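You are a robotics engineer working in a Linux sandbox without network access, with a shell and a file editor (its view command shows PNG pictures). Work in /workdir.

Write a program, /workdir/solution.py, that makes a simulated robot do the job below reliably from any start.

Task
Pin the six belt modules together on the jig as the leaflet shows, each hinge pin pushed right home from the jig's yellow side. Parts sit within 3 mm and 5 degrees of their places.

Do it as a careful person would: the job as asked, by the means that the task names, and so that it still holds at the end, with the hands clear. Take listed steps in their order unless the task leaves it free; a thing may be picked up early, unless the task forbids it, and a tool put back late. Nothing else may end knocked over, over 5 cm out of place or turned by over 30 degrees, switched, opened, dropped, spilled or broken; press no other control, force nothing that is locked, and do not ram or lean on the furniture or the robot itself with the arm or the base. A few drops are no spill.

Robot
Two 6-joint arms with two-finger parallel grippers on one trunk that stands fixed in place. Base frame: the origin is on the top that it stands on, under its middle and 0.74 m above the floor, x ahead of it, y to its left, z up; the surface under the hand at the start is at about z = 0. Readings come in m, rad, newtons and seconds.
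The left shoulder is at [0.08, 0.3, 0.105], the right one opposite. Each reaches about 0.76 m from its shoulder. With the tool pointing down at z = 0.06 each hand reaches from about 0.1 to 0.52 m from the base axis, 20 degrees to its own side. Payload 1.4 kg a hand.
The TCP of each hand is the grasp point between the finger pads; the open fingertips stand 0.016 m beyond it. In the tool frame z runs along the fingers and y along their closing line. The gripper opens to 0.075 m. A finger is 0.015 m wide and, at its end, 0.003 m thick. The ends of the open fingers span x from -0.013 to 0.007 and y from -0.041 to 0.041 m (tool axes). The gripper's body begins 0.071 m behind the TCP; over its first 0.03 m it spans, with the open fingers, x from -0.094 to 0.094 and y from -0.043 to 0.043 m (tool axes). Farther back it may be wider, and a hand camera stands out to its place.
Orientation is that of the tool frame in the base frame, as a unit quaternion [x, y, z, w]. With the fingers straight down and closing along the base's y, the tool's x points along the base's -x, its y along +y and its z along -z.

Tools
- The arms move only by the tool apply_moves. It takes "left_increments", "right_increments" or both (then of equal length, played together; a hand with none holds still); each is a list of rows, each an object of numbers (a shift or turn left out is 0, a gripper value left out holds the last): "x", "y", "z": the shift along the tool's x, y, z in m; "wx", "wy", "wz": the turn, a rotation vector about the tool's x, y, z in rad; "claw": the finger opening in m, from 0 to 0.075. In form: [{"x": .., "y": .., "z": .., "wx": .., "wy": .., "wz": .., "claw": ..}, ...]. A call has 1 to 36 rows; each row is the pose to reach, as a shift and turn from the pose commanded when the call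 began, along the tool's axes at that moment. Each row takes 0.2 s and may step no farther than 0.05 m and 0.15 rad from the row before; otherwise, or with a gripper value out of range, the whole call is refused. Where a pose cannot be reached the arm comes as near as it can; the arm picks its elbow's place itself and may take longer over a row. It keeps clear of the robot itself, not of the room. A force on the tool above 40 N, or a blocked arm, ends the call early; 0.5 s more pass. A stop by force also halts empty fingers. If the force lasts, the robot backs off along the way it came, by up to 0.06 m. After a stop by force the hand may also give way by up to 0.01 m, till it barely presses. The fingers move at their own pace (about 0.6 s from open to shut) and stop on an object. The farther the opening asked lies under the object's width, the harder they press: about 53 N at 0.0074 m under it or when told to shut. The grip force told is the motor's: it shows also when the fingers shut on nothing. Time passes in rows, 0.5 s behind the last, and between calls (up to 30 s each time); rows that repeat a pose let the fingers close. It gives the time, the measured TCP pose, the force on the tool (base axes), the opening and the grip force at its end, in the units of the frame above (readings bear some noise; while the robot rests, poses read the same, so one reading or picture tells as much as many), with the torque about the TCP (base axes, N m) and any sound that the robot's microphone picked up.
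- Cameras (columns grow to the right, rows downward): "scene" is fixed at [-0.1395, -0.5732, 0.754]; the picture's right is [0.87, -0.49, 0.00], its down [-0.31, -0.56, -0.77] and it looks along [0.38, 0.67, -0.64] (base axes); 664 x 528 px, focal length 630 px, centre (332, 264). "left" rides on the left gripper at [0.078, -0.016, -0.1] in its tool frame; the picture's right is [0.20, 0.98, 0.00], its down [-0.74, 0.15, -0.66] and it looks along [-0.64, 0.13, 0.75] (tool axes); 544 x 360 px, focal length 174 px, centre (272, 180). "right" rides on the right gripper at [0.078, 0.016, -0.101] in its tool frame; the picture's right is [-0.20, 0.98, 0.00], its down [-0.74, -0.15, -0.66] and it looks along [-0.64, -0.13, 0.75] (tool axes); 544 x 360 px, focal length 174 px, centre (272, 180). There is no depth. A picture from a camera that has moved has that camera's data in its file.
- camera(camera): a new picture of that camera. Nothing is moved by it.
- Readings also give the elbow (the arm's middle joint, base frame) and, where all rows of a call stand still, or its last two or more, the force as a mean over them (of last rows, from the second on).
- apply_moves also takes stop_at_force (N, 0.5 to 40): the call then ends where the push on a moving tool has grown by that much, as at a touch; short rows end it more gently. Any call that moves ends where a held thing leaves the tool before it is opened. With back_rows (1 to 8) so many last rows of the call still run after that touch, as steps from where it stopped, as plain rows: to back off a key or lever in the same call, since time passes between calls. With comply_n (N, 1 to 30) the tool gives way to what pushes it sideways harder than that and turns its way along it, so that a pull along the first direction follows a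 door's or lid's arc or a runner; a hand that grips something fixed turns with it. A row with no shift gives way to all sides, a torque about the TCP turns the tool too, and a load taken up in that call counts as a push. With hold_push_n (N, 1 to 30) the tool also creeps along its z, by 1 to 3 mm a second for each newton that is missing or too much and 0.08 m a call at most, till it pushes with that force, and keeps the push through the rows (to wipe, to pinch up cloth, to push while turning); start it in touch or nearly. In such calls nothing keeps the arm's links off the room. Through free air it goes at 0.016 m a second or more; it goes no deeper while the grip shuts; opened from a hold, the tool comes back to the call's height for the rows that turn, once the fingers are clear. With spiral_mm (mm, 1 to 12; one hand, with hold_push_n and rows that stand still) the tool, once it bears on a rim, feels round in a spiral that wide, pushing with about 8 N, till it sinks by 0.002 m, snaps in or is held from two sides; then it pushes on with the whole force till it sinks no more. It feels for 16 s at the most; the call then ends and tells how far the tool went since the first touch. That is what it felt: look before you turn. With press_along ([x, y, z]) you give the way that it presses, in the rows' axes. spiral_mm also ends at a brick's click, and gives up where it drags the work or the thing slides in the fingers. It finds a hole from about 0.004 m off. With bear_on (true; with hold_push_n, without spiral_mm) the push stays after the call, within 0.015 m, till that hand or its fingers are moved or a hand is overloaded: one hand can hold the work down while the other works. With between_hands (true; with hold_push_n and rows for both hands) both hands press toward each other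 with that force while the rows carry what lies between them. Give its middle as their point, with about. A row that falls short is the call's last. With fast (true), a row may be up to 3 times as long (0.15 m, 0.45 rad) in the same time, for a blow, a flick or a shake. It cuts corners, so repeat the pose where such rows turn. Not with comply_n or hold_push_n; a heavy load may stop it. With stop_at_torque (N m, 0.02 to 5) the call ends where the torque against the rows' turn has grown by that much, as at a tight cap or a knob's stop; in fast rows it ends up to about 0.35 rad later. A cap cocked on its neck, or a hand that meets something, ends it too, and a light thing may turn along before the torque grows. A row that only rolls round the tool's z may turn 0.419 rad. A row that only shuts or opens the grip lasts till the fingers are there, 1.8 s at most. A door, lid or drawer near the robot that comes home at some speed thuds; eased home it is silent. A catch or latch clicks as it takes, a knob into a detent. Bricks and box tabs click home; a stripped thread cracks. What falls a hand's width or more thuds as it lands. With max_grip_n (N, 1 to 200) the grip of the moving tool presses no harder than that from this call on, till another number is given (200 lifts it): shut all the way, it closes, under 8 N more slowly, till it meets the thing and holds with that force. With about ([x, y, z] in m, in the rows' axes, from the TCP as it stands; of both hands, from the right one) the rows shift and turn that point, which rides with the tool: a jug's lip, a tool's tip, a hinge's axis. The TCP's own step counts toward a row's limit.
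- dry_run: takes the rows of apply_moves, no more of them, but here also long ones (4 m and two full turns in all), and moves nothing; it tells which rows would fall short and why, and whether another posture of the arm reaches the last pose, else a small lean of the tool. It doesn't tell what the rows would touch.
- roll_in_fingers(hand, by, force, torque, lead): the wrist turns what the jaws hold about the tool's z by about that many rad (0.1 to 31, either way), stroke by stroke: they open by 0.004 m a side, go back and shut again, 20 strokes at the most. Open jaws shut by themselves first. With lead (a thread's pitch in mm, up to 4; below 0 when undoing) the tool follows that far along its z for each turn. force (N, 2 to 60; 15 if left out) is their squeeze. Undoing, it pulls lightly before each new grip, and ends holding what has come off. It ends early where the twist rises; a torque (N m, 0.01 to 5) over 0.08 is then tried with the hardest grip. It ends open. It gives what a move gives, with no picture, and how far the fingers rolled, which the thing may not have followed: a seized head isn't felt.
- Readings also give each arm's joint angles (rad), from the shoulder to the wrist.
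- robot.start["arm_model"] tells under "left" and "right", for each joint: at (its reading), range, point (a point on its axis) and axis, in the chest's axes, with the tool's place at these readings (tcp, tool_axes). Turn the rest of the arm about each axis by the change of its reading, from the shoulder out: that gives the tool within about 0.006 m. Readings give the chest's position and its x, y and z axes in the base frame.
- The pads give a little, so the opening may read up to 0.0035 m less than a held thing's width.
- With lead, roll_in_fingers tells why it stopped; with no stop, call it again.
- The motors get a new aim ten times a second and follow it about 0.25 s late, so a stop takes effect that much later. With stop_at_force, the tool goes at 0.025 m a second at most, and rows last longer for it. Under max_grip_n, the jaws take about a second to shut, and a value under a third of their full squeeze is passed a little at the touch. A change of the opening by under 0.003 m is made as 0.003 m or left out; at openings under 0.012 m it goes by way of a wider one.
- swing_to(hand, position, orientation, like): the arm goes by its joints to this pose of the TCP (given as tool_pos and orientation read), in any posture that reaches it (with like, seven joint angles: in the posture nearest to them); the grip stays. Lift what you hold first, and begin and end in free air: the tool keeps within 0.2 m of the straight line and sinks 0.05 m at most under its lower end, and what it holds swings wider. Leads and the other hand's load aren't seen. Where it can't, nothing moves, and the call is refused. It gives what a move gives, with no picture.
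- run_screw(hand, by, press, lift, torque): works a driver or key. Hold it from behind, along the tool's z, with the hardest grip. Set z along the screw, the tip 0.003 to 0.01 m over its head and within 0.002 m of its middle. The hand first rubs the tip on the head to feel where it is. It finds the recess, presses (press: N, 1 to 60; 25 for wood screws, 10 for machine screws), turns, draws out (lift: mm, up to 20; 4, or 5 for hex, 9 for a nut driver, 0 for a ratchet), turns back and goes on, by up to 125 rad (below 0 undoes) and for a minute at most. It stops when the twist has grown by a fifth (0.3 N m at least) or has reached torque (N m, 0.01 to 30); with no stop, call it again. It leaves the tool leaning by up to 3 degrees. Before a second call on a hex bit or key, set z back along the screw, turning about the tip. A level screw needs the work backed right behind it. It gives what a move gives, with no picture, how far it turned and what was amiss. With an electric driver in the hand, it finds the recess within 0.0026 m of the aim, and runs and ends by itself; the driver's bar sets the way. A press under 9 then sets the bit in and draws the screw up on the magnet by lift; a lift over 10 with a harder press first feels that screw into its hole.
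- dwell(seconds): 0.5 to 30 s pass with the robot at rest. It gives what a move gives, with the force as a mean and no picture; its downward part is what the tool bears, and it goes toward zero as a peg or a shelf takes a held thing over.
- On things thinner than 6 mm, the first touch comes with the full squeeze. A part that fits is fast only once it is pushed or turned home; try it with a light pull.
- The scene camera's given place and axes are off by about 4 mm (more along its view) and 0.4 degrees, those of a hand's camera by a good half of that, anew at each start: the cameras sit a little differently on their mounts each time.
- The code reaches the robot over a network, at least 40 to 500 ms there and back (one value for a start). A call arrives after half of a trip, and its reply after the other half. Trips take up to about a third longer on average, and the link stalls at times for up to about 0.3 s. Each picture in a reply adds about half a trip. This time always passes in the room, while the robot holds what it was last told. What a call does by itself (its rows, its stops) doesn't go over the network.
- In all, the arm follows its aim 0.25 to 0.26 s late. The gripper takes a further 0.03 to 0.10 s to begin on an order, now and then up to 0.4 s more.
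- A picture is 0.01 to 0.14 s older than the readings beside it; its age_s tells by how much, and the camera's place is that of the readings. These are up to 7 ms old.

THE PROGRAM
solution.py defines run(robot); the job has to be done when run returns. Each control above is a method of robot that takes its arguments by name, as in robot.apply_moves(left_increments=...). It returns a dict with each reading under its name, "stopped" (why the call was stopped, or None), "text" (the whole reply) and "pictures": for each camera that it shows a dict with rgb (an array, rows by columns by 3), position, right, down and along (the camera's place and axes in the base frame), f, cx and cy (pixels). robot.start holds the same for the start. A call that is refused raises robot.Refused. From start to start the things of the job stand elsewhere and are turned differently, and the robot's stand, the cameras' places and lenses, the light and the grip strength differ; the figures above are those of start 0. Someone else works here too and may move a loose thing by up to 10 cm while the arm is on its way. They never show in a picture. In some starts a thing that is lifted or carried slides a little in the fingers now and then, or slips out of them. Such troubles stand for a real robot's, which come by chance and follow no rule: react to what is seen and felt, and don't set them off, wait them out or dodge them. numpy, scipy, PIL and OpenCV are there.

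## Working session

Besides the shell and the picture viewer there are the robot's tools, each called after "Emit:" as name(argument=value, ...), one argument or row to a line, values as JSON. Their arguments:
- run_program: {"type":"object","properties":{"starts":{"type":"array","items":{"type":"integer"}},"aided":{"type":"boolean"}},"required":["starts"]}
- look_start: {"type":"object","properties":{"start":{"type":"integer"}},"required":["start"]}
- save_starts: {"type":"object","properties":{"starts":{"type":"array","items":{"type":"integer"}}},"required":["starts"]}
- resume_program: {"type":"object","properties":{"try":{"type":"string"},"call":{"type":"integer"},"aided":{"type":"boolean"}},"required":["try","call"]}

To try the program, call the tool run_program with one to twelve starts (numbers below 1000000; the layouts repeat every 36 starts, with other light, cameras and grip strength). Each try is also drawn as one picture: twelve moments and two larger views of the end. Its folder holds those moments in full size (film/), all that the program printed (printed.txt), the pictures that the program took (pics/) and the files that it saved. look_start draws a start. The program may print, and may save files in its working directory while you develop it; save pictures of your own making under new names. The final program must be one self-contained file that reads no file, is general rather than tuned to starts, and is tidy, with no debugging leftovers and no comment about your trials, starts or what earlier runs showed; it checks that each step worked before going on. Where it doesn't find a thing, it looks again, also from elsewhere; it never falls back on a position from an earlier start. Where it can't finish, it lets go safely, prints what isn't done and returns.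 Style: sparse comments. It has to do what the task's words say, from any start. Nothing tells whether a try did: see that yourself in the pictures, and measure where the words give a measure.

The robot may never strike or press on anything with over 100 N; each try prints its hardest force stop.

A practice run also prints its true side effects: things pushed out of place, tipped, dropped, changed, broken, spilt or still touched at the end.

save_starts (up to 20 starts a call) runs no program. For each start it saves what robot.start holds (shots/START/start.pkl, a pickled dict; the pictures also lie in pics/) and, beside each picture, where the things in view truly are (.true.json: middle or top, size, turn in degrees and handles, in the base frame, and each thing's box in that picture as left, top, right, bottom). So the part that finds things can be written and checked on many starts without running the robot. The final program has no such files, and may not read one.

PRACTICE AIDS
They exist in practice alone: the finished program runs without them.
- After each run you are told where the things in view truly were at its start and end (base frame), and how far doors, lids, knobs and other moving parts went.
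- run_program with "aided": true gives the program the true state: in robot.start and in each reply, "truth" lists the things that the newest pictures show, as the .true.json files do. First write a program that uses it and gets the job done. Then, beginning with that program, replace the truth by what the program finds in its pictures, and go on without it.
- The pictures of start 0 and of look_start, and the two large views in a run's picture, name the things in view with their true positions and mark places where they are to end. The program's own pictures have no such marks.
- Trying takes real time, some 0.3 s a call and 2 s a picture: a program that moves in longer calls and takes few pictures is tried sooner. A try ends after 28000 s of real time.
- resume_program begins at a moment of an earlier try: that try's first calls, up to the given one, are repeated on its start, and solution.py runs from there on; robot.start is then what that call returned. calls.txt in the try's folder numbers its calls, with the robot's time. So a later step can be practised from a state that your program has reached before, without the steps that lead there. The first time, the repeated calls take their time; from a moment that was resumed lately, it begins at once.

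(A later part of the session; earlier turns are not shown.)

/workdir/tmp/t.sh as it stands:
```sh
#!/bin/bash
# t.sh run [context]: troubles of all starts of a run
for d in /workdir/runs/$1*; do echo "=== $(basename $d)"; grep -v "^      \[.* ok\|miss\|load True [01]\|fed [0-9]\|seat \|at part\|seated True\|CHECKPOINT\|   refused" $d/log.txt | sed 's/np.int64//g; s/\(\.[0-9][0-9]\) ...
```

Emit:
run_program(
  starts=[216,219,242,244,236,237,239,240,241,243],
  aided=true,
)

```text
start 216: the program ran to its end; ended at 1145 s after 464 calls; force stops 0; side effects: none; picture: runs/032_start216/film.png
truly, at the start (base frame, m): belt module middle [0.175, 0.423, 0.008], turned -173.0 degrees; flight module middle [0.296, 0.485, 0.022], turned -102.0 degrees; belt module middle [0.293, 0.366, 0.008], turned -65.0 degrees; flight module middle [0.034, 0.626, 0.022], turned 70.0 degrees; belt module middle [0.327, 0.648, 0.008], turned 112.0 degrees; hinge pin middle [0.217, -0.003, 0.021], turned -90.0 degrees; hinge pin middle [0.217, -0.048, 0.021], turned -90.0 degrees; hinge pin middle [0.217, -0.089, 0.021], turned -90.0 degrees; hinge pin middle [0.217, -0.134, 0.021], turned -90.0 degrees; hinge pin middle [0.217, -0.175, 0.021], turned -90.0 degrees; leaflet middle [0.462, 0.191, 0.133], turned -84.0 degrees
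truly, at the end (base frame, m): belt module middle [0.205, 0.105, 0.044], turned 91.0 degrees; flight module middle [0.205, 0.257, 0.058], turned 90.0 degrees; belt module middle [0.205, 0.295, 0.044], turned -91.0 degrees; belt module middle [0.205, 0.219, 0.044], turned 90.0 degrees; flight module middle [0.205, 0.143, 0.058], turned -88.0 degrees; belt module middle [0.205, 0.181, 0.044], turned -90.0 degrees; hinge pin middle [0.199, 0.238, 0.044], turned -90.0 degrees; hinge pin middle [0.199, 0.2, 0.044], turned -90.0 degrees; hinge pin middle [0.199, 0.162, 0.044], turned -89.0 degrees; hinge pin middle [0.2, 0.124, 0.044], turned -88.0 degrees; hinge pin middle [0.217, -0.175, 0.021], turned -90.0 degrees
Not done: pin 1 is not home
troubles 5 calls 465

start 219: the program ran to its end; ended at 1176 s after 484 calls; force stops 0; side effects: none; picture: runs/032_start219/film.png
truly, at the start (base frame, m): belt module middle [0.115, -0.134, 0.008], turned -116.0 degrees; flight module middle [0.253, 0.104, 0.022], turned -89.0 degrees; belt module middle [0.304, -0.12, 0.008], turned -137.0 degrees; belt module middle [0.273, -0.01, 0.008], turned -171.0 degrees; flight module middle [0.135, 0.163, 0.022], turned 179.0 degrees; belt module middle [0.368, 0.107, 0.008], turned 17.0 degrees; hinge pin middle [0.217, -0.403, 0.021], turned -90.0 degrees; hinge pin middle [0.217, -0.448, 0.021], turned -90.0 degrees; hinge pin middle [0.217, -0.489, 0.021], turned -90.0 degrees; hinge pin middle [0.217, -0.534, 0.021], turned -90.0 degrees; hinge pin middle [0.217, -0.575, 0.021], turned -90.0 degrees; leaflet middle [0.503, -0.192, 0.133], turned -86.0 degrees
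truly, at the end (base frame, m): belt module middle [0.205, -0.295, 0.044], turned 90.0 degrees; flight module middle [0.205, -0.143, 0.058], turned -89.0 degrees; belt module middle [0.205, -0.105, 0.044], turned -88.0 degrees; belt module middle [0.205, -0.181, 0.044], turned -89.0 degrees; flight module middle [0.205, -0.257, 0.058], turned -90.0 degrees; belt module middle [0.205, -0.219, 0.044], turned 90.0 degrees; hinge pin middle [0.217, -0.403, 0.021], turned -90.0 degrees; hinge pin middle [0.2, -0.238, 0.044], turned -90.0 degrees
Not done: pin 5 is not home
troubles 5 calls 485

start 242: the program ran to its end; ended at 1115 s after 484 calls; force stops 0; side effects: none; picture: runs/032_start242/film.png
truly, at the start (base frame, m): belt module middle [0.108, -0.003, 0.008], turned -45.0 degrees; flight module middle [0.264, 0.09, 0.022], turned 176.0 degrees; belt module middle [0.1, 0.124, 0.008], turned -100.0 degrees; flight module middle [0.216, 0.293, 0.022], turned -78.0 degrees; belt module middle [0.39, 0.17, 0.008], turned -66.0 degrees; hinge pin middle [0.217, -0.403, 0.021], turned -90.0 degrees; hinge pin middle [0.217, -0.448, 0.021], turned -90.0 degrees; hinge pin middle [0.217, -0.489, 0.021], turned -90.0 degrees; hinge pin middle [0.217, -0.534, 0.021], turned -90.0 degrees; hinge pin middle [0.217, -0.575, 0.021], turned -90.0 degrees; leaflet middle [0.49, -0.246, 0.133], turned -80.0 degrees
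truly, at the end (base frame, m): belt module middle [0.205, -0.295, 0.044], turned -90.0 degrees; flight module middle [0.205, -0.143, 0.058], turned -89.0 degrees; belt module middle [0.205, -0.105, 0.044], turned -88.0 degrees; belt module middle [0.205, -0.219, 0.044], turned -90.0 degrees; flight module middle [0.205, -0.257, 0.058], turned -89.0 degrees; belt module middle [0.205, -0.181, 0.044], turned -89.0 degrees; hinge pin middle [0.217, -0.403, 0.021], turned -90.0 degrees; hinge pin middle [0.2, -0.124, 0.044], turned -88.0 degrees; hinge pin middle [0.2, -0.2, 0.044], turned -90.0 degrees; hinge pin middle [0.2, -0.238, 0.044], turned -90.0 degrees; hinge pin middle [0.2, -0.162, 0.044], turned -89.0 degrees
Not done: pin 5 is not home
troubles 5 calls 485

start 244: the program ran to its end; ended at 1182 s after 487 calls; force stops 0; side effects: none; picture: runs/032_start244/film.png
truly, at the start (base frame, m): belt module middle [0.061, -0.151, 0.008], turned 49.0 degrees; flight module middle [0.27, 0.047, 0.022], turned -6.0 degrees; belt module middle [0.274, -0.035, 0.008], turned 73.0 degrees; belt module middle [0.099, -0.027, 0.008], turned 48.0 degrees; flight module middle [0.183, 0.163, 0.022], turned 99.0 degrees; belt module middle [0.402, 0.192, 0.008], turned -171.0 degrees; hinge pin middle [0.217, -0.403, 0.021], turned -90.0 degrees; hinge pin middle [0.217, -0.448, 0.021], turned -90.0 degrees; hinge pin middle [0.217, -0.489, 0.021], turned -90.0 degrees; hinge pin middle [0.217, -0.534, 0.021], turned -90.0 degrees; hinge pin middle [0.217, -0.575, 0.021], turned -90.0 degrees; leaflet middle [0.414, -0.31, 0.133], turned -101.0 degrees
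truly, at the end (base frame, m): belt module middle [0.205, -0.295, 0.044], turned -90.0 degrees; flight module middle [0.205, -0.143, 0.058], turned 91.0 degrees; belt module middle [0.205, -0.105, 0.044], turned 92.0 degrees; belt module middle [0.205, -0.219, 0.044], turned -90.0 degrees; flight module middle [0.205, -0.257, 0.058], turned 89.0 degrees; belt module middle [0.205, -0.181, 0.044], turned 90.0 degrees; hinge pin middle [0.217, -0.403, 0.021], turned -90.0 degrees; hinge pin middle [0.2, -0.124, 0.044], turned -88.0 degrees; hinge pin middle [0.2, -0.2, 0.044], turned -90.0 degrees; hinge pin middle [0.199, -0.238, 0.044], turned -90.0 degrees; hinge pin middle [0.2, -0.162, 0.044], turned -89.0 degrees
Not done: pin 5 is not home
troubles 5 calls 488

start 236: the program ran to its end; ended at 819 s after 398 calls; force stops 0; side effects: none; picture: runs/032_start236/film.png
truly, at the start (base frame, m): belt module middle [0.126, -0.003, 0.008], turned 141.0 degrees; flight module middle [0.467, 0.2, 0.022], turned 55.0 degrees; belt module middle [0.367, 0.16, 0.008], turned 80.0 degrees; belt module middle [0.088, 0.111, 0.008], turned 114.0 degrees; flight module middle [0.195, 0.362, 0.022], turned -64.0 degrees; belt module middle [0.345, 0.284, 0.008], turned 172.0 degrees; hinge pin middle [0.267, -0.253, 0.021], turned -90.0 degrees; hinge pin middle [0.267, -0.298, 0.021], turned -90.0 degrees; hinge pin middle [0.267, -0.339, 0.021], turned -90.0 degrees; hinge pin middle [0.267, -0.384, 0.021], turned -90.0 degrees; hinge pin middle [0.267, -0.425, 0.021], turned -90.0 degrees; leaflet middle [0.553, -0.087, 0.133], turned -102.0 degrees
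truly, at the end (base frame, m): belt module middle [0.255, -0.145, 0.044], turned -90.0 degrees; flight module middle [0.255, 0.007, 0.058], turned 92.0 degrees; belt module middle [0.255, 0.045, 0.044], turned -89.0 degrees; belt module middle [0.255, -0.069, 0.044], turned 90.0 degrees; flight module middle [0.255, -0.107, 0.058], turned 90.0 degrees; belt module middle [0.255, -0.031, 0.044], turned 90.0 degrees; hinge pin middle [0.25, -0.088, 0.044], turned -90.0 degrees; hinge pin middle [0.25, -0.012, 0.044], turned -88.0 degrees; hinge pin middle [0.25, 0.026, 0.044], turned -88.0 degrees; hinge pin middle [0.249, -0.05, 0.044], turned -90.0 degrees; hinge pin middle [0.25, -0.126, 0.044], turned -90.0 degrees
The belt is pinned.
troubles 1 calls 399

start 237: the program ran to its end; ended at 826 s after 407 calls; force stops 0; side effects: none; picture: runs/032_start237/film.png
truly, at the start (base frame, m): belt module middle [0.175, -0.022, 0.008], turned 158.0 degrees; flight module middle [0.328, 0.028, 0.022], turned -164.0 degrees; belt module middle [0.34, -0.076, 0.008], turned 114.0 degrees; belt module middle [0.297, 0.121, 0.008], turned -73.0 degrees; flight module middle [0.317, 0.223, 0.022], turned -24.0 degrees; belt module middle [0.42, 0.169, 0.008], turned 3.0 degrees; hinge pin middle [0.267, -0.403, 0.021], turned -90.0 degrees; hinge pin middle [0.267, -0.448, 0.021], turned -90.0 degrees; hinge pin middle [0.267, -0.489, 0.021], turned -90.0 degrees; hinge pin middle [0.267, -0.534, 0.021], turned -90.0 degrees; hinge pin middle [0.267, -0.575, 0.021], turned -90.0 degrees
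truly, at the end (base frame, m): belt module middle [0.255, -0.105, 0.044], turned 92.0 degrees; flight module middle [0.255, -0.143, 0.058], turned -90.0 degrees; belt module middle [0.255, -0.181, 0.044], turned -89.0 degrees; belt module middle [0.255, -0.219, 0.044], turned -90.0 degrees; flight module middle [0.255, -0.257, 0.058], turned 90.0 degrees; belt module middle [0.255, -0.295, 0.044], turned 90.0 degrees; hinge pin middle [0.25, -0.276, 0.044], turned -90.0 degrees; hinge pin middle [0.25, -0.238, 0.044], turned -90.0 degrees; hinge pin middle [0.25, -0.2, 0.044], turned -90.0 degrees; hinge pin middle [0.25, -0.162, 0.044], turned -90.0 degrees; hinge pin middle [0.25, -0.124, 0.044], turned -89.0 degrees
The belt is pinned.
troubles 0 calls 408

start 239: the program ran to its end; ended at 821 s after 394 calls; force stops 0; side effects: none; picture: runs/032_start239/film.png
truly, at the start (base frame, m): belt module middle [0.123, 0.159, 0.008], turned -54.0 degrees; flight module middle [0.396, 0.167, 0.022], turned -92.0 degrees; belt module middle [0.356, 0.074, 0.008], turned -56.0 degrees; belt module middle [0.229, 0.229, 0.008], turned 109.0 degrees; flight module middle [0.242, 0.357, 0.022], turned 66.0 degrees; belt module middle [0.343, 0.328, 0.008], turned -6.0 degrees; hinge pin middle [0.267, -0.253, 0.021], turned -90.0 degrees; hinge pin middle [0.267, -0.298, 0.021], turned -90.0 degrees; hinge pin middle [0.267, -0.339, 0.021], turned -90.0 degrees; hinge pin middle [0.267, -0.384, 0.021], turned -90.0 degrees; hinge pin middle [0.267, -0.425, 0.021], turned -90.0 degrees; leaflet middle [0.536, -0.101, 0.133], turned -89.0 degrees
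truly, at the end (base frame, m): belt module middle [0.255, -0.145, 0.044], turned -90.0 degrees; flight module middle [0.255, -0.107, 0.058], turned -90.0 degrees; belt module middle [0.255, -0.069, 0.044], turned -90.0 degrees; belt module middle [0.255, 0.045, 0.044], turned 91.0 degrees; flight module middle [0.255, 0.007, 0.058], turned -88.0 degrees; belt module middle [0.255, -0.031, 0.044], turned -89.0 degrees; hinge pin middle [0.249, -0.088, 0.044], turned -90.0 degrees; hinge pin middle [0.25, -0.012, 0.044], turned -88.0 degrees; hinge pin middle [0.25, 0.026, 0.044], turned -88.0 degrees; hinge pin middle [0.249, -0.05, 0.044], turned -90.0 degrees; hinge pin middle [0.25, -0.126, 0.044], turned -90.0 degrees
The belt is pinned.
troubles 0 calls 395

start 240: the program ran to its end; ended at 873 s after 413 calls; force stops 0; side effects: none; picture: runs/032_start240/film.png
truly, at the start (base frame, m): belt module middle [0.103, 0.134, 0.008], turned 154.0 degrees; flight module middle [0.404, 0.268, 0.022], turned 153.0 degrees; belt module middle [0.436, 0.176, 0.008], turned 96.0 degrees; belt module middle [0.163, 0.248, 0.008], turned -32.0 degrees; flight module middle [0.275, 0.31, 0.022], turned -40.0 degrees; belt module middle [0.37, 0.43, 0.008], turned -167.0 degrees; hinge pin middle [0.267, -0.253, 0.021], turned -90.0 degrees; hinge pin middle [0.267, -0.298, 0.021], turned -90.0 degrees; hinge pin middle [0.267, -0.339, 0.021], turned -90.0 degrees; hinge pin middle [0.267, -0.384, 0.021], turned -90.0 degrees; hinge pin middle [0.267, -0.425, 0.021], turned -90.0 degrees; leaflet middle [0.454, -0.135, 0.133], turned -81.0 degrees
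truly, at the end (base frame, m): belt module middle [0.255, -0.069, 0.044], turned -90.0 degrees; flight module middle [0.255, -0.107, 0.058], turned 90.0 degrees; belt module middle [0.255, -0.031, 0.044], turned 90.0 degrees; belt module middle [0.255, -0.145, 0.044], turned -89.0 degrees; flight module middle [0.255, 0.007, 0.058], turned -88.0 degrees; belt module middle [0.255, 0.045, 0.044], turned 91.0 degrees; hinge pin middle [0.25, -0.088, 0.044], turned -90.0 degrees; hinge pin middle [0.25, -0.012, 0.044], turned -88.0 degrees; hinge pin middle [0.25, 0.026, 0.044], turned -88.0 degrees; hinge pin middle [0.25, -0.05, 0.044], turned -90.0 degrees; hinge pin middle [0.25, -0.126, 0.044], turned -90.0 degrees
The belt is pinned.
troubles 0 calls 414

start 241: the program ran to its end; ended at 796 s after 394 calls; force stops 0; side effects: none; picture: runs/032_start241/film.png
truly, at the start (base frame, m): belt module middle [0.266, 0.311, 0.008], turned 130.0 degrees; flight module middle [0.382, 0.349, 0.022], turned -33.0 degrees; belt module middle [0.415, 0.242, 0.008], turned -150.0 degrees; belt module middle [0.337, 0.465, 0.008], turned -24.0 degrees; hinge pin middle [0.267, -0.153, 0.021], turned -90.0 degrees; hinge pin middle [0.267, -0.198, 0.021], turned -90.0 degrees; hinge pin middle [0.267, -0.239, 0.021], turned -90.0 degrees; hinge pin middle [0.267, -0.284, 0.021], turned -90.0 degrees; hinge pin middle [0.267, -0.325, 0.021], turned -90.0 degrees; leaflet middle [0.436, -0.065, 0.133], turned -95.0 degrees
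truly, at the end (base frame, m): belt module middle [0.255, 0.145, 0.044], turned 91.0 degrees; flight module middle [0.255, 0.107, 0.058], turned -89.0 degrees; belt module middle [0.255, 0.031, 0.044], turned 92.0 degrees; belt module middle [0.255, -0.045, 0.044], turned 89.0 degrees; flight module middle [0.255, -0.007, 0.058], turned 90.0 degrees; belt module middle [0.255, 0.069, 0.044], turned -89.0 degrees; hinge pin middle [0.25, 0.126, 0.044], turned -89.0 degrees; hinge pin middle [0.25, 0.088, 0.044], turned -89.0 degrees; hinge pin middle [0.249, 0.05, 0.044], turned -88.0 degrees; hinge pin middle [0.25, -0.026, 0.044], turned -90.0 degrees
The belt is pinned.
troubles 0 calls 395

start 243: the program ran to its end; ended at 868 s after 404 calls; force stops 0; side effects: none; picture: runs/032_start243/film.png
truly, at the start (base frame, m): belt module middle [0.137, 0.058, 0.008], turned -95.0 degrees; flight module middle [0.411, 0.25, 0.022], turned -120.0 degrees; belt module middle [0.339, -0.01, 0.008], turned 94.0 degrees; belt module middle [0.289, 0.297, 0.008], turned 138.0 degrees; flight module middle [0.301, 0.44, 0.022], turned -135.0 degrees; belt module middle [0.55, 0.26, 0.008], turned 30.0 degrees; hinge pin middle [0.267, -0.253, 0.021], turned -90.0 degrees; hinge pin middle [0.267, -0.298, 0.021], turned -90.0 degrees; hinge pin middle [0.267, -0.339, 0.021], turned -90.0 degrees; hinge pin middle [0.267, -0.384, 0.021], turned -90.0 degrees; hinge pin middle [0.267, -0.425, 0.021], turned -90.0 degrees; leaflet middle [0.554, -0.097, 0.133], turned -70.0 degrees
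truly, at the end (base frame, m): belt module middle [0.255, -0.031, 0.044], turned -89.0 degrees; flight module middle [0.255, -0.107, 0.058], turned 90.0 degrees; belt module middle [0.255, -0.145, 0.044], turned 90.0 degrees; belt module middle [0.255, 0.045, 0.044], turned 91.0 degrees; flight module middle [0.255, 0.007, 0.058], turned 92.0 degrees; belt module middle [0.255, -0.069, 0.044], turned -90.0 degrees; hinge pin middle [0.25, -0.088, 0.044], turned -90.0 degrees; hinge pin middle [0.25, -0.012, 0.044], turned -88.0 degrees; hinge pin middle [0.25, 0.026, 0.044], turned -88.0 degrees; hinge pin middle [0.249, -0.05, 0.044], turned -89.0 degrees; hinge pin middle [0.25, -0.126, 0.044], turned -90.0 degrees
The belt is pinned.
troubles 0 calls 405
```

```bash
cd /workdir; tmp/t.sh 032 3 | cut -c1-170 | head -150
```

```text
=== 032_start216
      [168] 4 FAIL e0.08 c0.00 n6 
   load False 0.0
   swung False [0. 0. 0. 0. 0. 0.]
TROUBLE pin 1 is not home a part is not in the fingers as it was
--
      [188] 4 FAIL e0.00 c0.25 n0 
   load False 0.0
   swung False [0. 0. 0. 0. 0. 0.]
TROUBLE pin 1 is not home a part is not in the fingers as it was
--
      [209] 4 FAIL e0.00 c0.25 n0 
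   load False 0.0
   swung False [0. 0. 0. 0. 0. 0.]
TROUBLE pin 1 is not home a part is not in the fingers as it was
--
      [230] 4 FAIL e0.00 c0.00 n5 
   load False 0.0
   swung False [0. 0. 0. 0. 0. 0.]
TROUBLE pin 1 is not home a part is not in the fingers as it was
--
      [255] 4 FAIL e0.04 c0.00 n16 
   load False 0.0
   swung False [0. 0. 0. 0. 0. 0.]
TROUBLE pin 1 is not home a part is not in the fingers as it was
=== 032_start219
      [208] 4 FAIL e0.00 c0.01 n0 
   load False 0.0
   swung False [0. 0. 0. 0. 0. 0.]
TROUBLE pin 5 is not home a part is not in the fingers as it was
--
      [227] 4 FAIL e0.06 c0.00 n22 
   load False 0.0
   swung False [0. 0. 0. 0. 0. 0.]
TROUBLE pin 5 is not home a part is not in the fingers as it was
--
      [245] 4 FAIL e0.00 c0.00 n6 
   load False 0.0
   swung False [0. 0. 0. 0. 0. 0.]
TROUBLE pin 5 is not home a part is not in the fingers as it was
--
      [263] 4 FAIL e0.00 c0.00 n27 
   load False 0.0
   swung False [0. 0. 0. 0. 0. 0.]
TROUBLE pin 5 is not home a part is not in the fingers as it was
--
      [281] 4 FAIL e0.05 c0.00 n36 
   load False 0.0
   swung False [0. 0. 0. 0. 0. 0.]
TROUBLE pin 5 is not home a part is not in the fingers as it was
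=== 032_start236
PLAN 1 [123.3  -3.3   8. ] right 0.39 turn 1 grip 58 variant 1 rest None []
      [121] 1 FAIL e0.08 c0.13 n345 [ 0.2  0.2  0.1  0.  -0.4  0.3]
      [121] 1 FAIL e0.12 c0.32 n326 [ 0.5  0.4  0.2 -0.  -0.8  0.5]
TROUBLE module 6 is not on the jig something is not where it was
=== 032_start237
=== 032_start239
=== 032_start240
=== 032_start241
=== 032_start242
      [192] 4 FAIL e0.00 c0.00 n20 
   load False 0.0
   swung False [0. 0. 0. 0. 0. 0.]
TROUBLE pin 5 is not home a part is not in the fingers as it was
--
      [212] 4 FAIL e0.16 c0.00 n26 
   load False 0.0
   swung False [0. 0. 0. 0. 0. 0.]
TROUBLE pin 5 is not home a part is not in the fingers as it was
--
      [230] 4 FAIL e0.15 c0.00 n25 
   load False 0.0
   swung False [0. 0. 0. 0. 0. 0.]
TROUBLE pin 5 is not home a part is not in the fingers as it was
--
      [254] 4 FAIL e0.00 c0.00 n13 
   load False 0.0
   swung False [0. 0. 0. 0. 0. 0.]
TROUBLE pin 5 is not home a part is not in the fingers as it was
--
      [274] 4 FAIL e0.00 c0.00 n24 
   load False 0.0
   swung False [0. 0. 0. 0. 0. 0.]
TROUBLE pin 5 is not home a part is not in the fingers as it was
=== 032_start243
=== 032_start244
      [197] 4 FAIL e0.00 c0.00 n21 
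   load False 0.0
   swung False [0. 0. 0. 0. 0. 0.]
TROUBLE pin 5 is not home a part is not in the fingers as it was
--
      [217] 4 FAIL e0.00 c0.00 n21 
   load False 0.0
   swung False [0. 0. 0. 0. 0. 0.]
TROUBLE pin 5 is not home a part is not in the fingers as it was
--
      [237] 4 FAIL e0.00 c0.00 n0 
   load False 0.0
   swung False [0. 0. 0. 0. 0. 0.]
TROUBLE pin 5 is not home a part is not in the fingers as it was
--
      [250] rack FAIL e0.00 c0.00 n0 [0. 0. 0. 0. 0. 0.]
   width 0.00
   load True 2.49
TROUBLE pin 5 is not home a part is not in the fingers as it was
--
      [272] 4 FAIL e0.00 c0.00 n13 
   load False 0.0
   swung False [0. 0. 0. 0. 0. 0.]
TROUBLE pin 5 is not home a part is not in the fingers as it was
```

```bash
cd /workdir && ls && wc -l src/*.py && cat build.sh && cat src/i_job.py
```

```text
build.sh
cal.py
old
pics
runs
shots
solution.py
src
start0
tmp
   68 src/a_head.py
   65 src/b_arm.py
  131 src/c_shapes.py
  116 src/d_belief.py
  289 src/e_view.py
  311 src/f_motion.py
  316 src/g_scene.py
  240 src/h_plan.py
  422 src/i_job.py
   70 src/y_dev.py
   14 src/z_run.py
 2042 total
#!/bin/sh
cd /workdir; cat src/[a-x]_*.py src/y_dev.py src/z_run.py > solution.py; python -c "import ast;ast.parse(open('solution.py').read())"
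python tmp/chk.py


# ---------------------------------------------------------------- the job

HOME = 1.5 * MM
PADS = pose(FINGERTIP - 5 * MM * Z)


def squared(T, axis):
    """A part's pose in the hand after the pads have centred it and pressed one of its axes into line."""
    turn = np.cross(T[:3, axis], Y * np.sign(T[1, axis]))
    return pose(T[:3, 3] * [1, 0, 1], rot(turn) @ T[:3, :3])


class Job:
    def __init__(self, robot):
        self.scene = Scene(robot)
        self.planner = Planner(self.scene)
        self.arms, self.jig, self.rack = self.scene.arms, self.scene.jig, self.scene.rack
        self.pushes = collections.Counter()
        self.unsure = set()     # parts whose pose between the pads is not to be trusted

    def travel(self, arm, T, claw=None):
        self.scene.make_way(arm)
        arm.travel(T, claw)

    # -- looking

    def look(self, arm, *needed):
        """Takes a picture and fits the load, the fixtures in view and the bodies that have to be seen."""
        scene = self.scene
        view = scene.view(arm)
        if arm.load:
            self.check_load(arm, view)
        for body in dict.fromkeys((self.jig, self.rack, *needed)):
            if (body in needed or scene.shown(view, body) > .3) and not scene.fit(view, body) and body in needed:
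                if body.kind in HANDLING:
                    body.doubt(spread(4 * MM, 0, 0, .1))
                else:
                    arm.play.doubt(2 * PLAY)
                if not scene.fit(view, body, .45, 1000):
                    body.present = body in (self.jig, self.rack)
                    raise Trouble("something is not where it was")
        return view

    def check_load(self, arm, view):
        """Follows a part that has slid or swung between the pads."""
        scene, load = self.scene, arm.load
        if arm.width < MM:
            raise Trouble("a part slipped out of the fingers")
        if scene.screened(view, load) > .3:
            return
        is_pin, across = load.kind == ORANGE, abs(load.value[1, :3])
        least, sigma = .35 if is_pin else .5, np.r_[4 * MM * (1 - across), .15 * across]
        marks = np.array([HEAD_MIDDLE * X, PIN_NECK * X]) if is_pin else load.shape.corners
        saved, before = scene.save(), view.project(carry(load.pose, marks))
        load.doubt(sigma)
        found = scene.fit(view, load, least, 800)
        slid = norm(view.project(carry(load.pose, marks)) - before).mean()
        log('   load', found, round(slid, 2))
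        if slid < 2.2 and (found or not is_pin and (scene.matches(view, load) or 1) > .45):
            scene.restore(saved)
            if not is_pin:
                scene.fit(view, load, least, 0)
            return
        if not found:
            guesses = [(view, PADS @ turned(swing * Y) @ inv(PADS) @ load.value) for swing in degrees(-60, 60, 15)]
            swung = scene.best(load, guesses, sigma * [.5, .5, .5, 1, 1, 1], least)
            log('   swung', bool(swung), gap(saved[1][scene.unknowns.index(load)]['value'], load.value) * 1e3)
        if load not in self.unsure and (is_pin or not found):
            self.unsure.add(load)
            raise Trouble("a part is not in the fingers as it was")

    def aim(self, arm, target, body, tolerance, turn=.012, point=np.zeros(3)):
        """Brings a point of the tool to where it is at a pose that depends on what is seen."""
        for _ in range(6):
            arm.slide(target(), settle=True)
            view = self.look(arm, body)
            miss = gap(arm.pose @ pose(point), target() @ pose(point))
            log('   miss', miss * 1e3)
            if (abs(miss[:3]) < tolerance).all() and norm(miss[3:]) < turn:
                break
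        return view

    def observe(self, place, earlier=()):
        """A hand's picture of a place from close by, from another side than the earlier eyes."""
        tools, prices = pose(place) @ OUTLOOKS[0], OUTLOOKS[1]
        for eye in earlier:
            prices = prices + 3 * ramp(norm(carry(tools, MOUNT[:3, 3]) - eye), .14, .04)
        _, arm, k = self.planner.single([(tools, OPEN)], prices)
        if arm is None:
            raise Trouble("no hand can look there")
        self.travel(arm, tools[k], None if arm.load else OPEN)
        return self.look(arm)

    # -- taking and leaving

    def take(self, plan):
        part, arm, handling = plan.part, plan.arm, HANDLING[plan.part.kind]
        anchor, is_pin = part.parent or part, part.kind == ORANGE

        def tool():
            return part.pose @ plan.turn @ plan.grip

        def check(view):
            if is_pin and (self.scene.matches(view, part) or 1) < .5:
                part.present = False
                raise Trouble("a pin is not where it was")

        if not part.parent:
            part.doubt(spread(2 * MM, 0, 0, .02))
        self.travel(arm, hover(tool()), handling.wide)
        check(self.look(arm, anchor))
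        if is_pin:
            check(self.aim(arm, lambda: drawn(tool(), 18 * MM), anchor, 1.5 * MM, .02))
        else:
            self.aim(arm, lambda: raised(tool(), ABOVE), anchor, 3 * MM, .04)
        arm.slide(tool(), speed=.03 if is_pin else .06)
        short = norm(arm.trim(tool(), .8 * MM if is_pin else 1.5 * MM, 3))
        if short > 5 * MM:
            part.present = False
            raise Trouble("the fingers met something beside a part")
        if is_pin:
            check(self.look(arm, anchor))
        log('   at part', gap(arm.pose, tool()) * 1e3)
        self.close_on(part, arm, plan)
        arm.slide(raised(arm.pose, ABOVE), hover(arm.pose))
        self.look(arm)

    def close_on(self, part, arm, plan):
        before, axis = arm.pose, abs(plan.grip[:2, 1]).argmax()
        width, sigma = 55.2 * MM, np.r_[1.5 * MM - 1.1 * MM * np.eye(3)[axis], .006 + .024 * np.eye(3)[axis]]
        askew = part.kind != ORANGE and plan.turn[0, 0] < .99
        if part.kind == ORANGE:
            width = 12 * MM if carry(plan.grip, FINGERTIP)[0] < PIN_NECK else 5.4 * MM
            sigma = [.8 * MM, .2 * MM, .8 * MM, 0, .01, .004]
        arm.grip(0.0)
        log('   width', arm.width)
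        if not width - 3.8 * MM < arm.width < width + 5 * MM * askew:
            part.present = False
            raise Trouble("the fingers did not close on the part")
        self.unsure.discard(part)
        if askew or part.kind == ORANGE and not part.parent and head_of(part.pose)[2] > 7.5 * MM:
            self.unsure.add(part)
        part.put(squared(inv(nudged(before, gap(before, arm.pose) / 2)) @ part.pose @ plan.turn, axis), sigma, arm)

    def release(self, arm, part, T, sigma, parent=None):
        here = arm.pose
        part.put(T, sigma, parent)
        self.unsure.discard(part)
        arm.grip(min(arm.width + 14 * MM, 68 * MM))
        arm.slide(raised(here, ABOVE), hover(here))

    def set_down(self, arm, part, site, lean):
        leans = HANDLING[part.kind].leans
        self.travel(arm, hover(site @ leans[lean] @ inv(part.value)))
        self.look(arm)
        tool = afloat(raised(site @ leans[lean] @ inv(part.value), -MM), .5 * MM)
        arm.slide(raised(tool, ABOVE), tool, speed=.04)
        arm.trim(tool, [1, 1, MM], 2)
        self.release(arm, part, site @ leans[0], [3 * MM, 5 * MM, .1 * MM, .001, .002, .08])

    def bring(self, parts, giving):
        """Takes one of the parts in hand; gives the plan, or None if the part needs another grip."""
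        plan = self.planner.carry_plan(parts, giving, self.unsure)
        if plan.part.parent is not plan.arm:
            self.take(plan)
        if plan.site is not None:
            self.set_down(plan.arm, plan.part, plan.site, plan.variant)
        elif plan.part not in self.unsure:
            return plan

    # -- modules

    def place_module(self, number):
        loose = [m for m in self.scene.modules if m.kind == BELT[number] and m.present and m.parent is not self.jig]
        if not loose:
            raise Trouble("no module of this kind is to be seen")
        goals = self.jig.pose @ seat(number) @ FLIPS
        plan = self.bring(loose, lambda grips: self.planner.at_rest(loose[0], goals[:, None] @ grips))
        if plan:
            self.seat_module(plan.arm, plan.part, number, FLIPS[plan.variant])

    def seat_module(self, arm, module, number, flip):
        def target(height, aside=0.0):
            return self.jig.pose @ pose([aside, 0, height]) @ seat(number) @ flip @ inv(module.value)

        self.travel(arm, hover(target(0)))
        self.look(arm, self.jig)
        for aside in np.array([0, 0, .8, -.8]) * MM:
            self.aim(arm, lambda: target(ABOVE, aside), self.jig, np.array([.45, .7, 1.2]) * MM)
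            for height, allowed in ((10 * MM, 3 * MM), (-1.5 * MM, 2.5 * MM)):
                arm.slide(target(height, aside), speed=.02)
                short = -arm.trim(target(height, aside), [1, 1, allowed], 2)[2]
                log('   seat', height, gap(arm.pose, target(height)) * 1e3)
                if short > allowed:
                    break
            else:
                self.release(arm, module, seat(number), SEATED, self.jig)
                return self.check_seat(self.look(arm, self.jig), module, number)
            arm.slide(target(ABOVE, aside))
            module.doubt(spread(MM, MM, .015, .015))
            self.look(arm, self.jig)
        self.unsure.add(module)
        raise Trouble("a module does not go down on its peg")

    def check_seat(self, view, module, number):
        saved = self.scene.save()
        module.doubt(spread(2 * MM, 3 * MM, .08, .05))
        found = self.scene.fit(view, module, .5, 600)
        off = gap(seat(number), module.value)
        log('   seated', found, off * 1e3)
        if not found or norm(off[:3]) > 4 * MM or norm(off[3:]) > .11:
            module.put(module.pose, spread(MM, MM, .03, .03))
            module.present = found
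            raise Trouble("a module does not sit on its peg")
        self.scene.restore(saved)

    # -- pins

    def pin_hinge(self, number):
        scene, planner = self.scene, self.planner
        pin = scene.on_jig(scene.pins, HINGES[number])
        if pin is None:
            loose = [p for p in scene.pins if p.present and p.parent is not self.jig]
            if not loose:
                raise Trouble("no pin is to be seen")
            prices = np.array([3 * ramp(out, 22 * MM, 38 * MM) ** 2 + planner.pushing(number, out)[0] / 2 for out in LET_GO])
            plan = self.bring(loose, lambda grips: planner.feeding(number, grips, prices))
            if not plan:
                return
            pin, (depth, roll) = plan.part, divmod(plan.variant, len(ROLLS[0]))
            self.feed_pin(plan.arm, pin, number, ROLLS[0][roll], LET_GO[depth])
        self.push_pin(pin, number)

    def feed_pin(self, arm, pin, number, roll, depth):
        scene = self.scene

        def target(out, aside=np.zeros(3)):
            return pose(aside) @ scene.hinge(number, out) @ roll @ inv(pin.value)

        self.travel(arm, raised(target(ENTRY + 5 * MM), ABOVE))
        self.look(arm, self.jig)
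        for aside in np.array([(0, 0, 0), (0, 0, 0), (0, 0, 1.8), (0, 0, -1.8)]) * MM:
            self.aim(arm, lambda: target(ENTRY + 5 * MM, aside), self.jig, np.array([1.5, .7, .7]) * MM, .015, carry(pin.value, PIN_HALF * X))
            with contextlib.suppress(Trouble):
                for out in np.linspace(ENTRY + MM, depth, round((ENTRY - depth) / (4 * MM)) + 1):
                    arm.inch(target(out, aside))
                    if out + 3 * MM < scene.out(pin, number) < ENTRY - 8 * MM:
                        arm.press(target(out, aside), 3 * self.jig.pose[:3, 0])
                    log('   fed', round(out * 1e3), gap(pin.pose @ pose(PIN_HALF * X), scene.hinge(number, out) @ pose(PIN_HALF * X))[:3] * 1e3)
                    if scene.out(pin, number) > out + 4 * MM:
                        break
                self.look(arm, self.jig)
            log('   fed to', scene.out(pin, number) * 1e3)
            if scene.out(pin, number) > 42 * MM:
                with contextlib.suppress(Trouble):
                    arm.slide(pose((scene.out(pin, number) - ENTRY - 5 * MM) * self.jig.pose[:3, 0]) @ arm.pose, speed=.03)
            if arm.width > MM and scene.out(pin, number) < ENTRY - 6 * MM:
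                here = arm.pose
                scene.hang(pin, number, scene.out(pin, number))
                self.unsure.discard(pin)
                arm.grip(max(arm.width + 8 * MM, 14 * MM))
                arm.slide(drawn(here, 14 * MM), raised(drawn(here, 14 * MM), 20 * MM))
                return self.check_pin(self.look(arm, self.jig), pin, number)
            if pin in self.unsure or arm.width < MM:
                break
        self.unsure.add(pin)
        raise Trouble("a pin does not find its hole")

    def check_pin(self, view, pin, number):
        """Measures how far a pin stands out of its hinge."""
        scene = self.scene
        pin.doubt([3 * MM, 0, 0, 0, 0, 0])
        scene.fit(view, pin, .3, 400)
        match = scene.matches(view, pin)
        log('   pin out', scene.out(pin, number) * 1e3, match, (head_of(pin.pose) - head_of(scene.hinge(number, scene.out(pin, number)))) * 1e3)
        if match is not None and match < .5:
            pin.present = False
            raise Trouble("a pin is not in its hinge")

    def push_pin(self, pin, number):
        scene = self.scene
        cost, arm, k = self.planner.pushing(number, scene.out(pin, number), [pin])
        if arm is None:
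            raise NoWay("no hand can get behind a pin")
        log('PUSH', number, arm.hand, round(cost, 2), 'lean', k // 44 * 10 - 30, 'roll', k // 4 % 11 * 15 - 75, 'yaw', k % 4 * 90)
        start = max(scene.out(pin, number), MM) + 4 * MM

        def tool(out):
            stray = head_of(pin.pose) - head_of(scene.hinge(number, scene.out(pin, number)))
            return pose(stray * min(out / (start - 4 * MM), 1) ** 2) @ scene.hinge(number, out) @ PUSHERS[0][k]

        self.travel(arm, raised(tool(start), ABOVE), 0.0)
        self.look(arm, self.jig)
        self.aim(arm, lambda: tool(start), self.jig, 1.2 * MM, .03)
        for out in np.linspace(start, 0, int(start / (4 * MM)) + 2)[1:]:
            arm.inch(tool(out))
        log('   pushed', gap(arm.pose, tool(0)) * 1e3)
        arm.press(arm.pose, min(8 + 3 * self.pushes[pin], 17) * self.jig.pose[:3, 0])
        self.pushes[pin] += 1
        out = max(gap(arm.pose, tool(0))[:3] @ self.jig.pose[:3, 0], 0)
        scene.hang(pin, number, out)
        back = tool(out + 5 * MM)
        arm.slide(back, raised(back, ABOVE), raised(back, 2 * ABOVE))
        arm.grip(45 * MM)
        self.check_pin(self.look(arm, self.jig), pin, number)
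        if scene.out(pin, number) > HOME:
            raise Trouble("a pin does not go home")

    # -- the whole

    def todo(self):
        """The open steps, in the leaflet's order; pins only once all modules are on."""
        scene = self.scene
        steps = [(f"module {n + 1} is not on the jig", self.place_module, n)
                 for n, y in enumerate(PEGS) if not scene.on_jig(scene.modules, y)]
        unfinished = bool(steps)
        for n in np.argsort([norm(carry(self.jig.pose, y * Y) - BASES).min() for y in HINGES]):
            pin = scene.on_jig(scene.pins, HINGES[n])
            if unfinished or pin is None or scene.out(pin, n) > HOME:
                steps.append((f"pin {n + 1} is not home", None if unfinished else self.pin_hinge, n))
        return steps

    def inspect(self):
        """Looks over every module on the jig and every pin in it."""
        scene = self.scene
        for numbers in ((0, 1), (2, 3), (4, 5)):
            view = self.observe(carry(self.jig.pose, seat(numbers[0])[:3, 3] - [.01, HINGES[1] / 2, 0]))
            for n in numbers:
                if module := scene.on_jig(scene.modules, PEGS[n]):
                    self.check_seat(view, module, n)
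                if n < len(HINGES) and (pin := scene.on_jig(scene.pins, HINGES[n])):
                    self.check_pin(view, pin, n)

    def back_off(self, arm):
        """Takes a hand out of the work."""
        for _ in range(3):
            if arm.pose[2, 3] > .085:
                return
            with contextlib.suppress(Trouble):
                if not arm.load and arm.width > MM:
                    arm.grip(min(arm.width + 9 * MM, OPEN))
                cramped = arm.room(arm.q[None], arm.width)[2, 0] < 12 * MM
                free = pose(4 * MM * X) @ arm.pose if cramped else drawn(arm.pose, 10 * MM)
                arm.slide(free, raised(free, .095 - free[2, 3]))

    def recover(self):
        for arm in self.arms:
            if (part := arm.load) and arm.width < MM:
                self.unsure.discard(part)
                part.put(part.pose, np.zeros(6))
                part.present = False
            self.back_off(arm)
        self.search()

    def examine(self, place):
        views = [self.observe(place)]
        if any(not pin.present for pin in self.scene.pins):
            views += [self.observe(place, [views[0].camera.place]), self.scene.view()]
        self.scene.survey(views)

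    def search(self):
        """Looks for whatever has gone astray: first where it last was, then all around."""
        scene = self.scene
        for part in scene.lost:
            if part.kind in HANDLING and part.place.any() and not part.present:
                with contextlib.suppress(Trouble):
                    self.examine(part.place * [1, 1, .3])
        for headings, reach in (((1.25, .5, -.25, -1.), 0.0), ((-.8, -1.4), 0.0), ((1.6, .9, .1, -.6, -1.4), .3)):
            if scene.lost:
                views = scene.look_around(headings, reach)
                for _, eye, ray in scene.stray_heads(views)[:2]:
                    if any(not pin.present for pin in scene.pins) and self.rack.present:
                        scene.now()
                        with contextlib.suppress(Trouble):
                            self.examine(eye + ray * (.02 - eye[2]) / ray[2])
                scene.now()

    def start(self):
        for arm in self.arms:
            arm.go([arm.q - [0, .15, 0, 0, 0, 0], lookout(arm.q[0])])
        self.search()
        if not (self.jig.present and self.rack.present):
            raise Trouble("the jig or the pin rack is not to be seen")

    def work(self):
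        self.start()
        attempts, failures = collections.Counter(), collections.Counter()
        while True:
            steps = [step for step in self.todo() if step[1] and attempts[step[0]] < 10]
            name, step, number = steps[0] if steps else ("inspection", None, None)
            checkpoint(self, name)
            attempts[name] += 1
            self.planner.unrest = .4 * failures[name]
            try:
                if step:
                    step(number)
                elif attempts[name] > 3:
                    break
                else:
                    self.inspect()
                    if not any(step[1] and attempts[step[0]] < 10 for step in self.todo()):
                        break
            except Trouble as why:
                log('TROUBLE', name, why)
                failures[name] += 1
                attempts[name] += 4 * isinstance(why, NoWay)
                with contextlib.suppress(Trouble):
                    self.recover()

    def finish(self):
        """Lays down whatever is still held, takes the hands away and tells what is left undone."""
        for arm in self.arms:
            with contextlib.suppress(Trouble):
                self.back_off(arm)
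                if arm.load:
                    self.set_down(arm, arm.load, *self.planner.resting_place(arm.load))
            with contextlib.suppress(Trouble):
                arm.park()
        left = [name for name, _, _ in self.todo()]
        print("Not done: " + "; ".join(left) if left else "The belt is pinned.")
```

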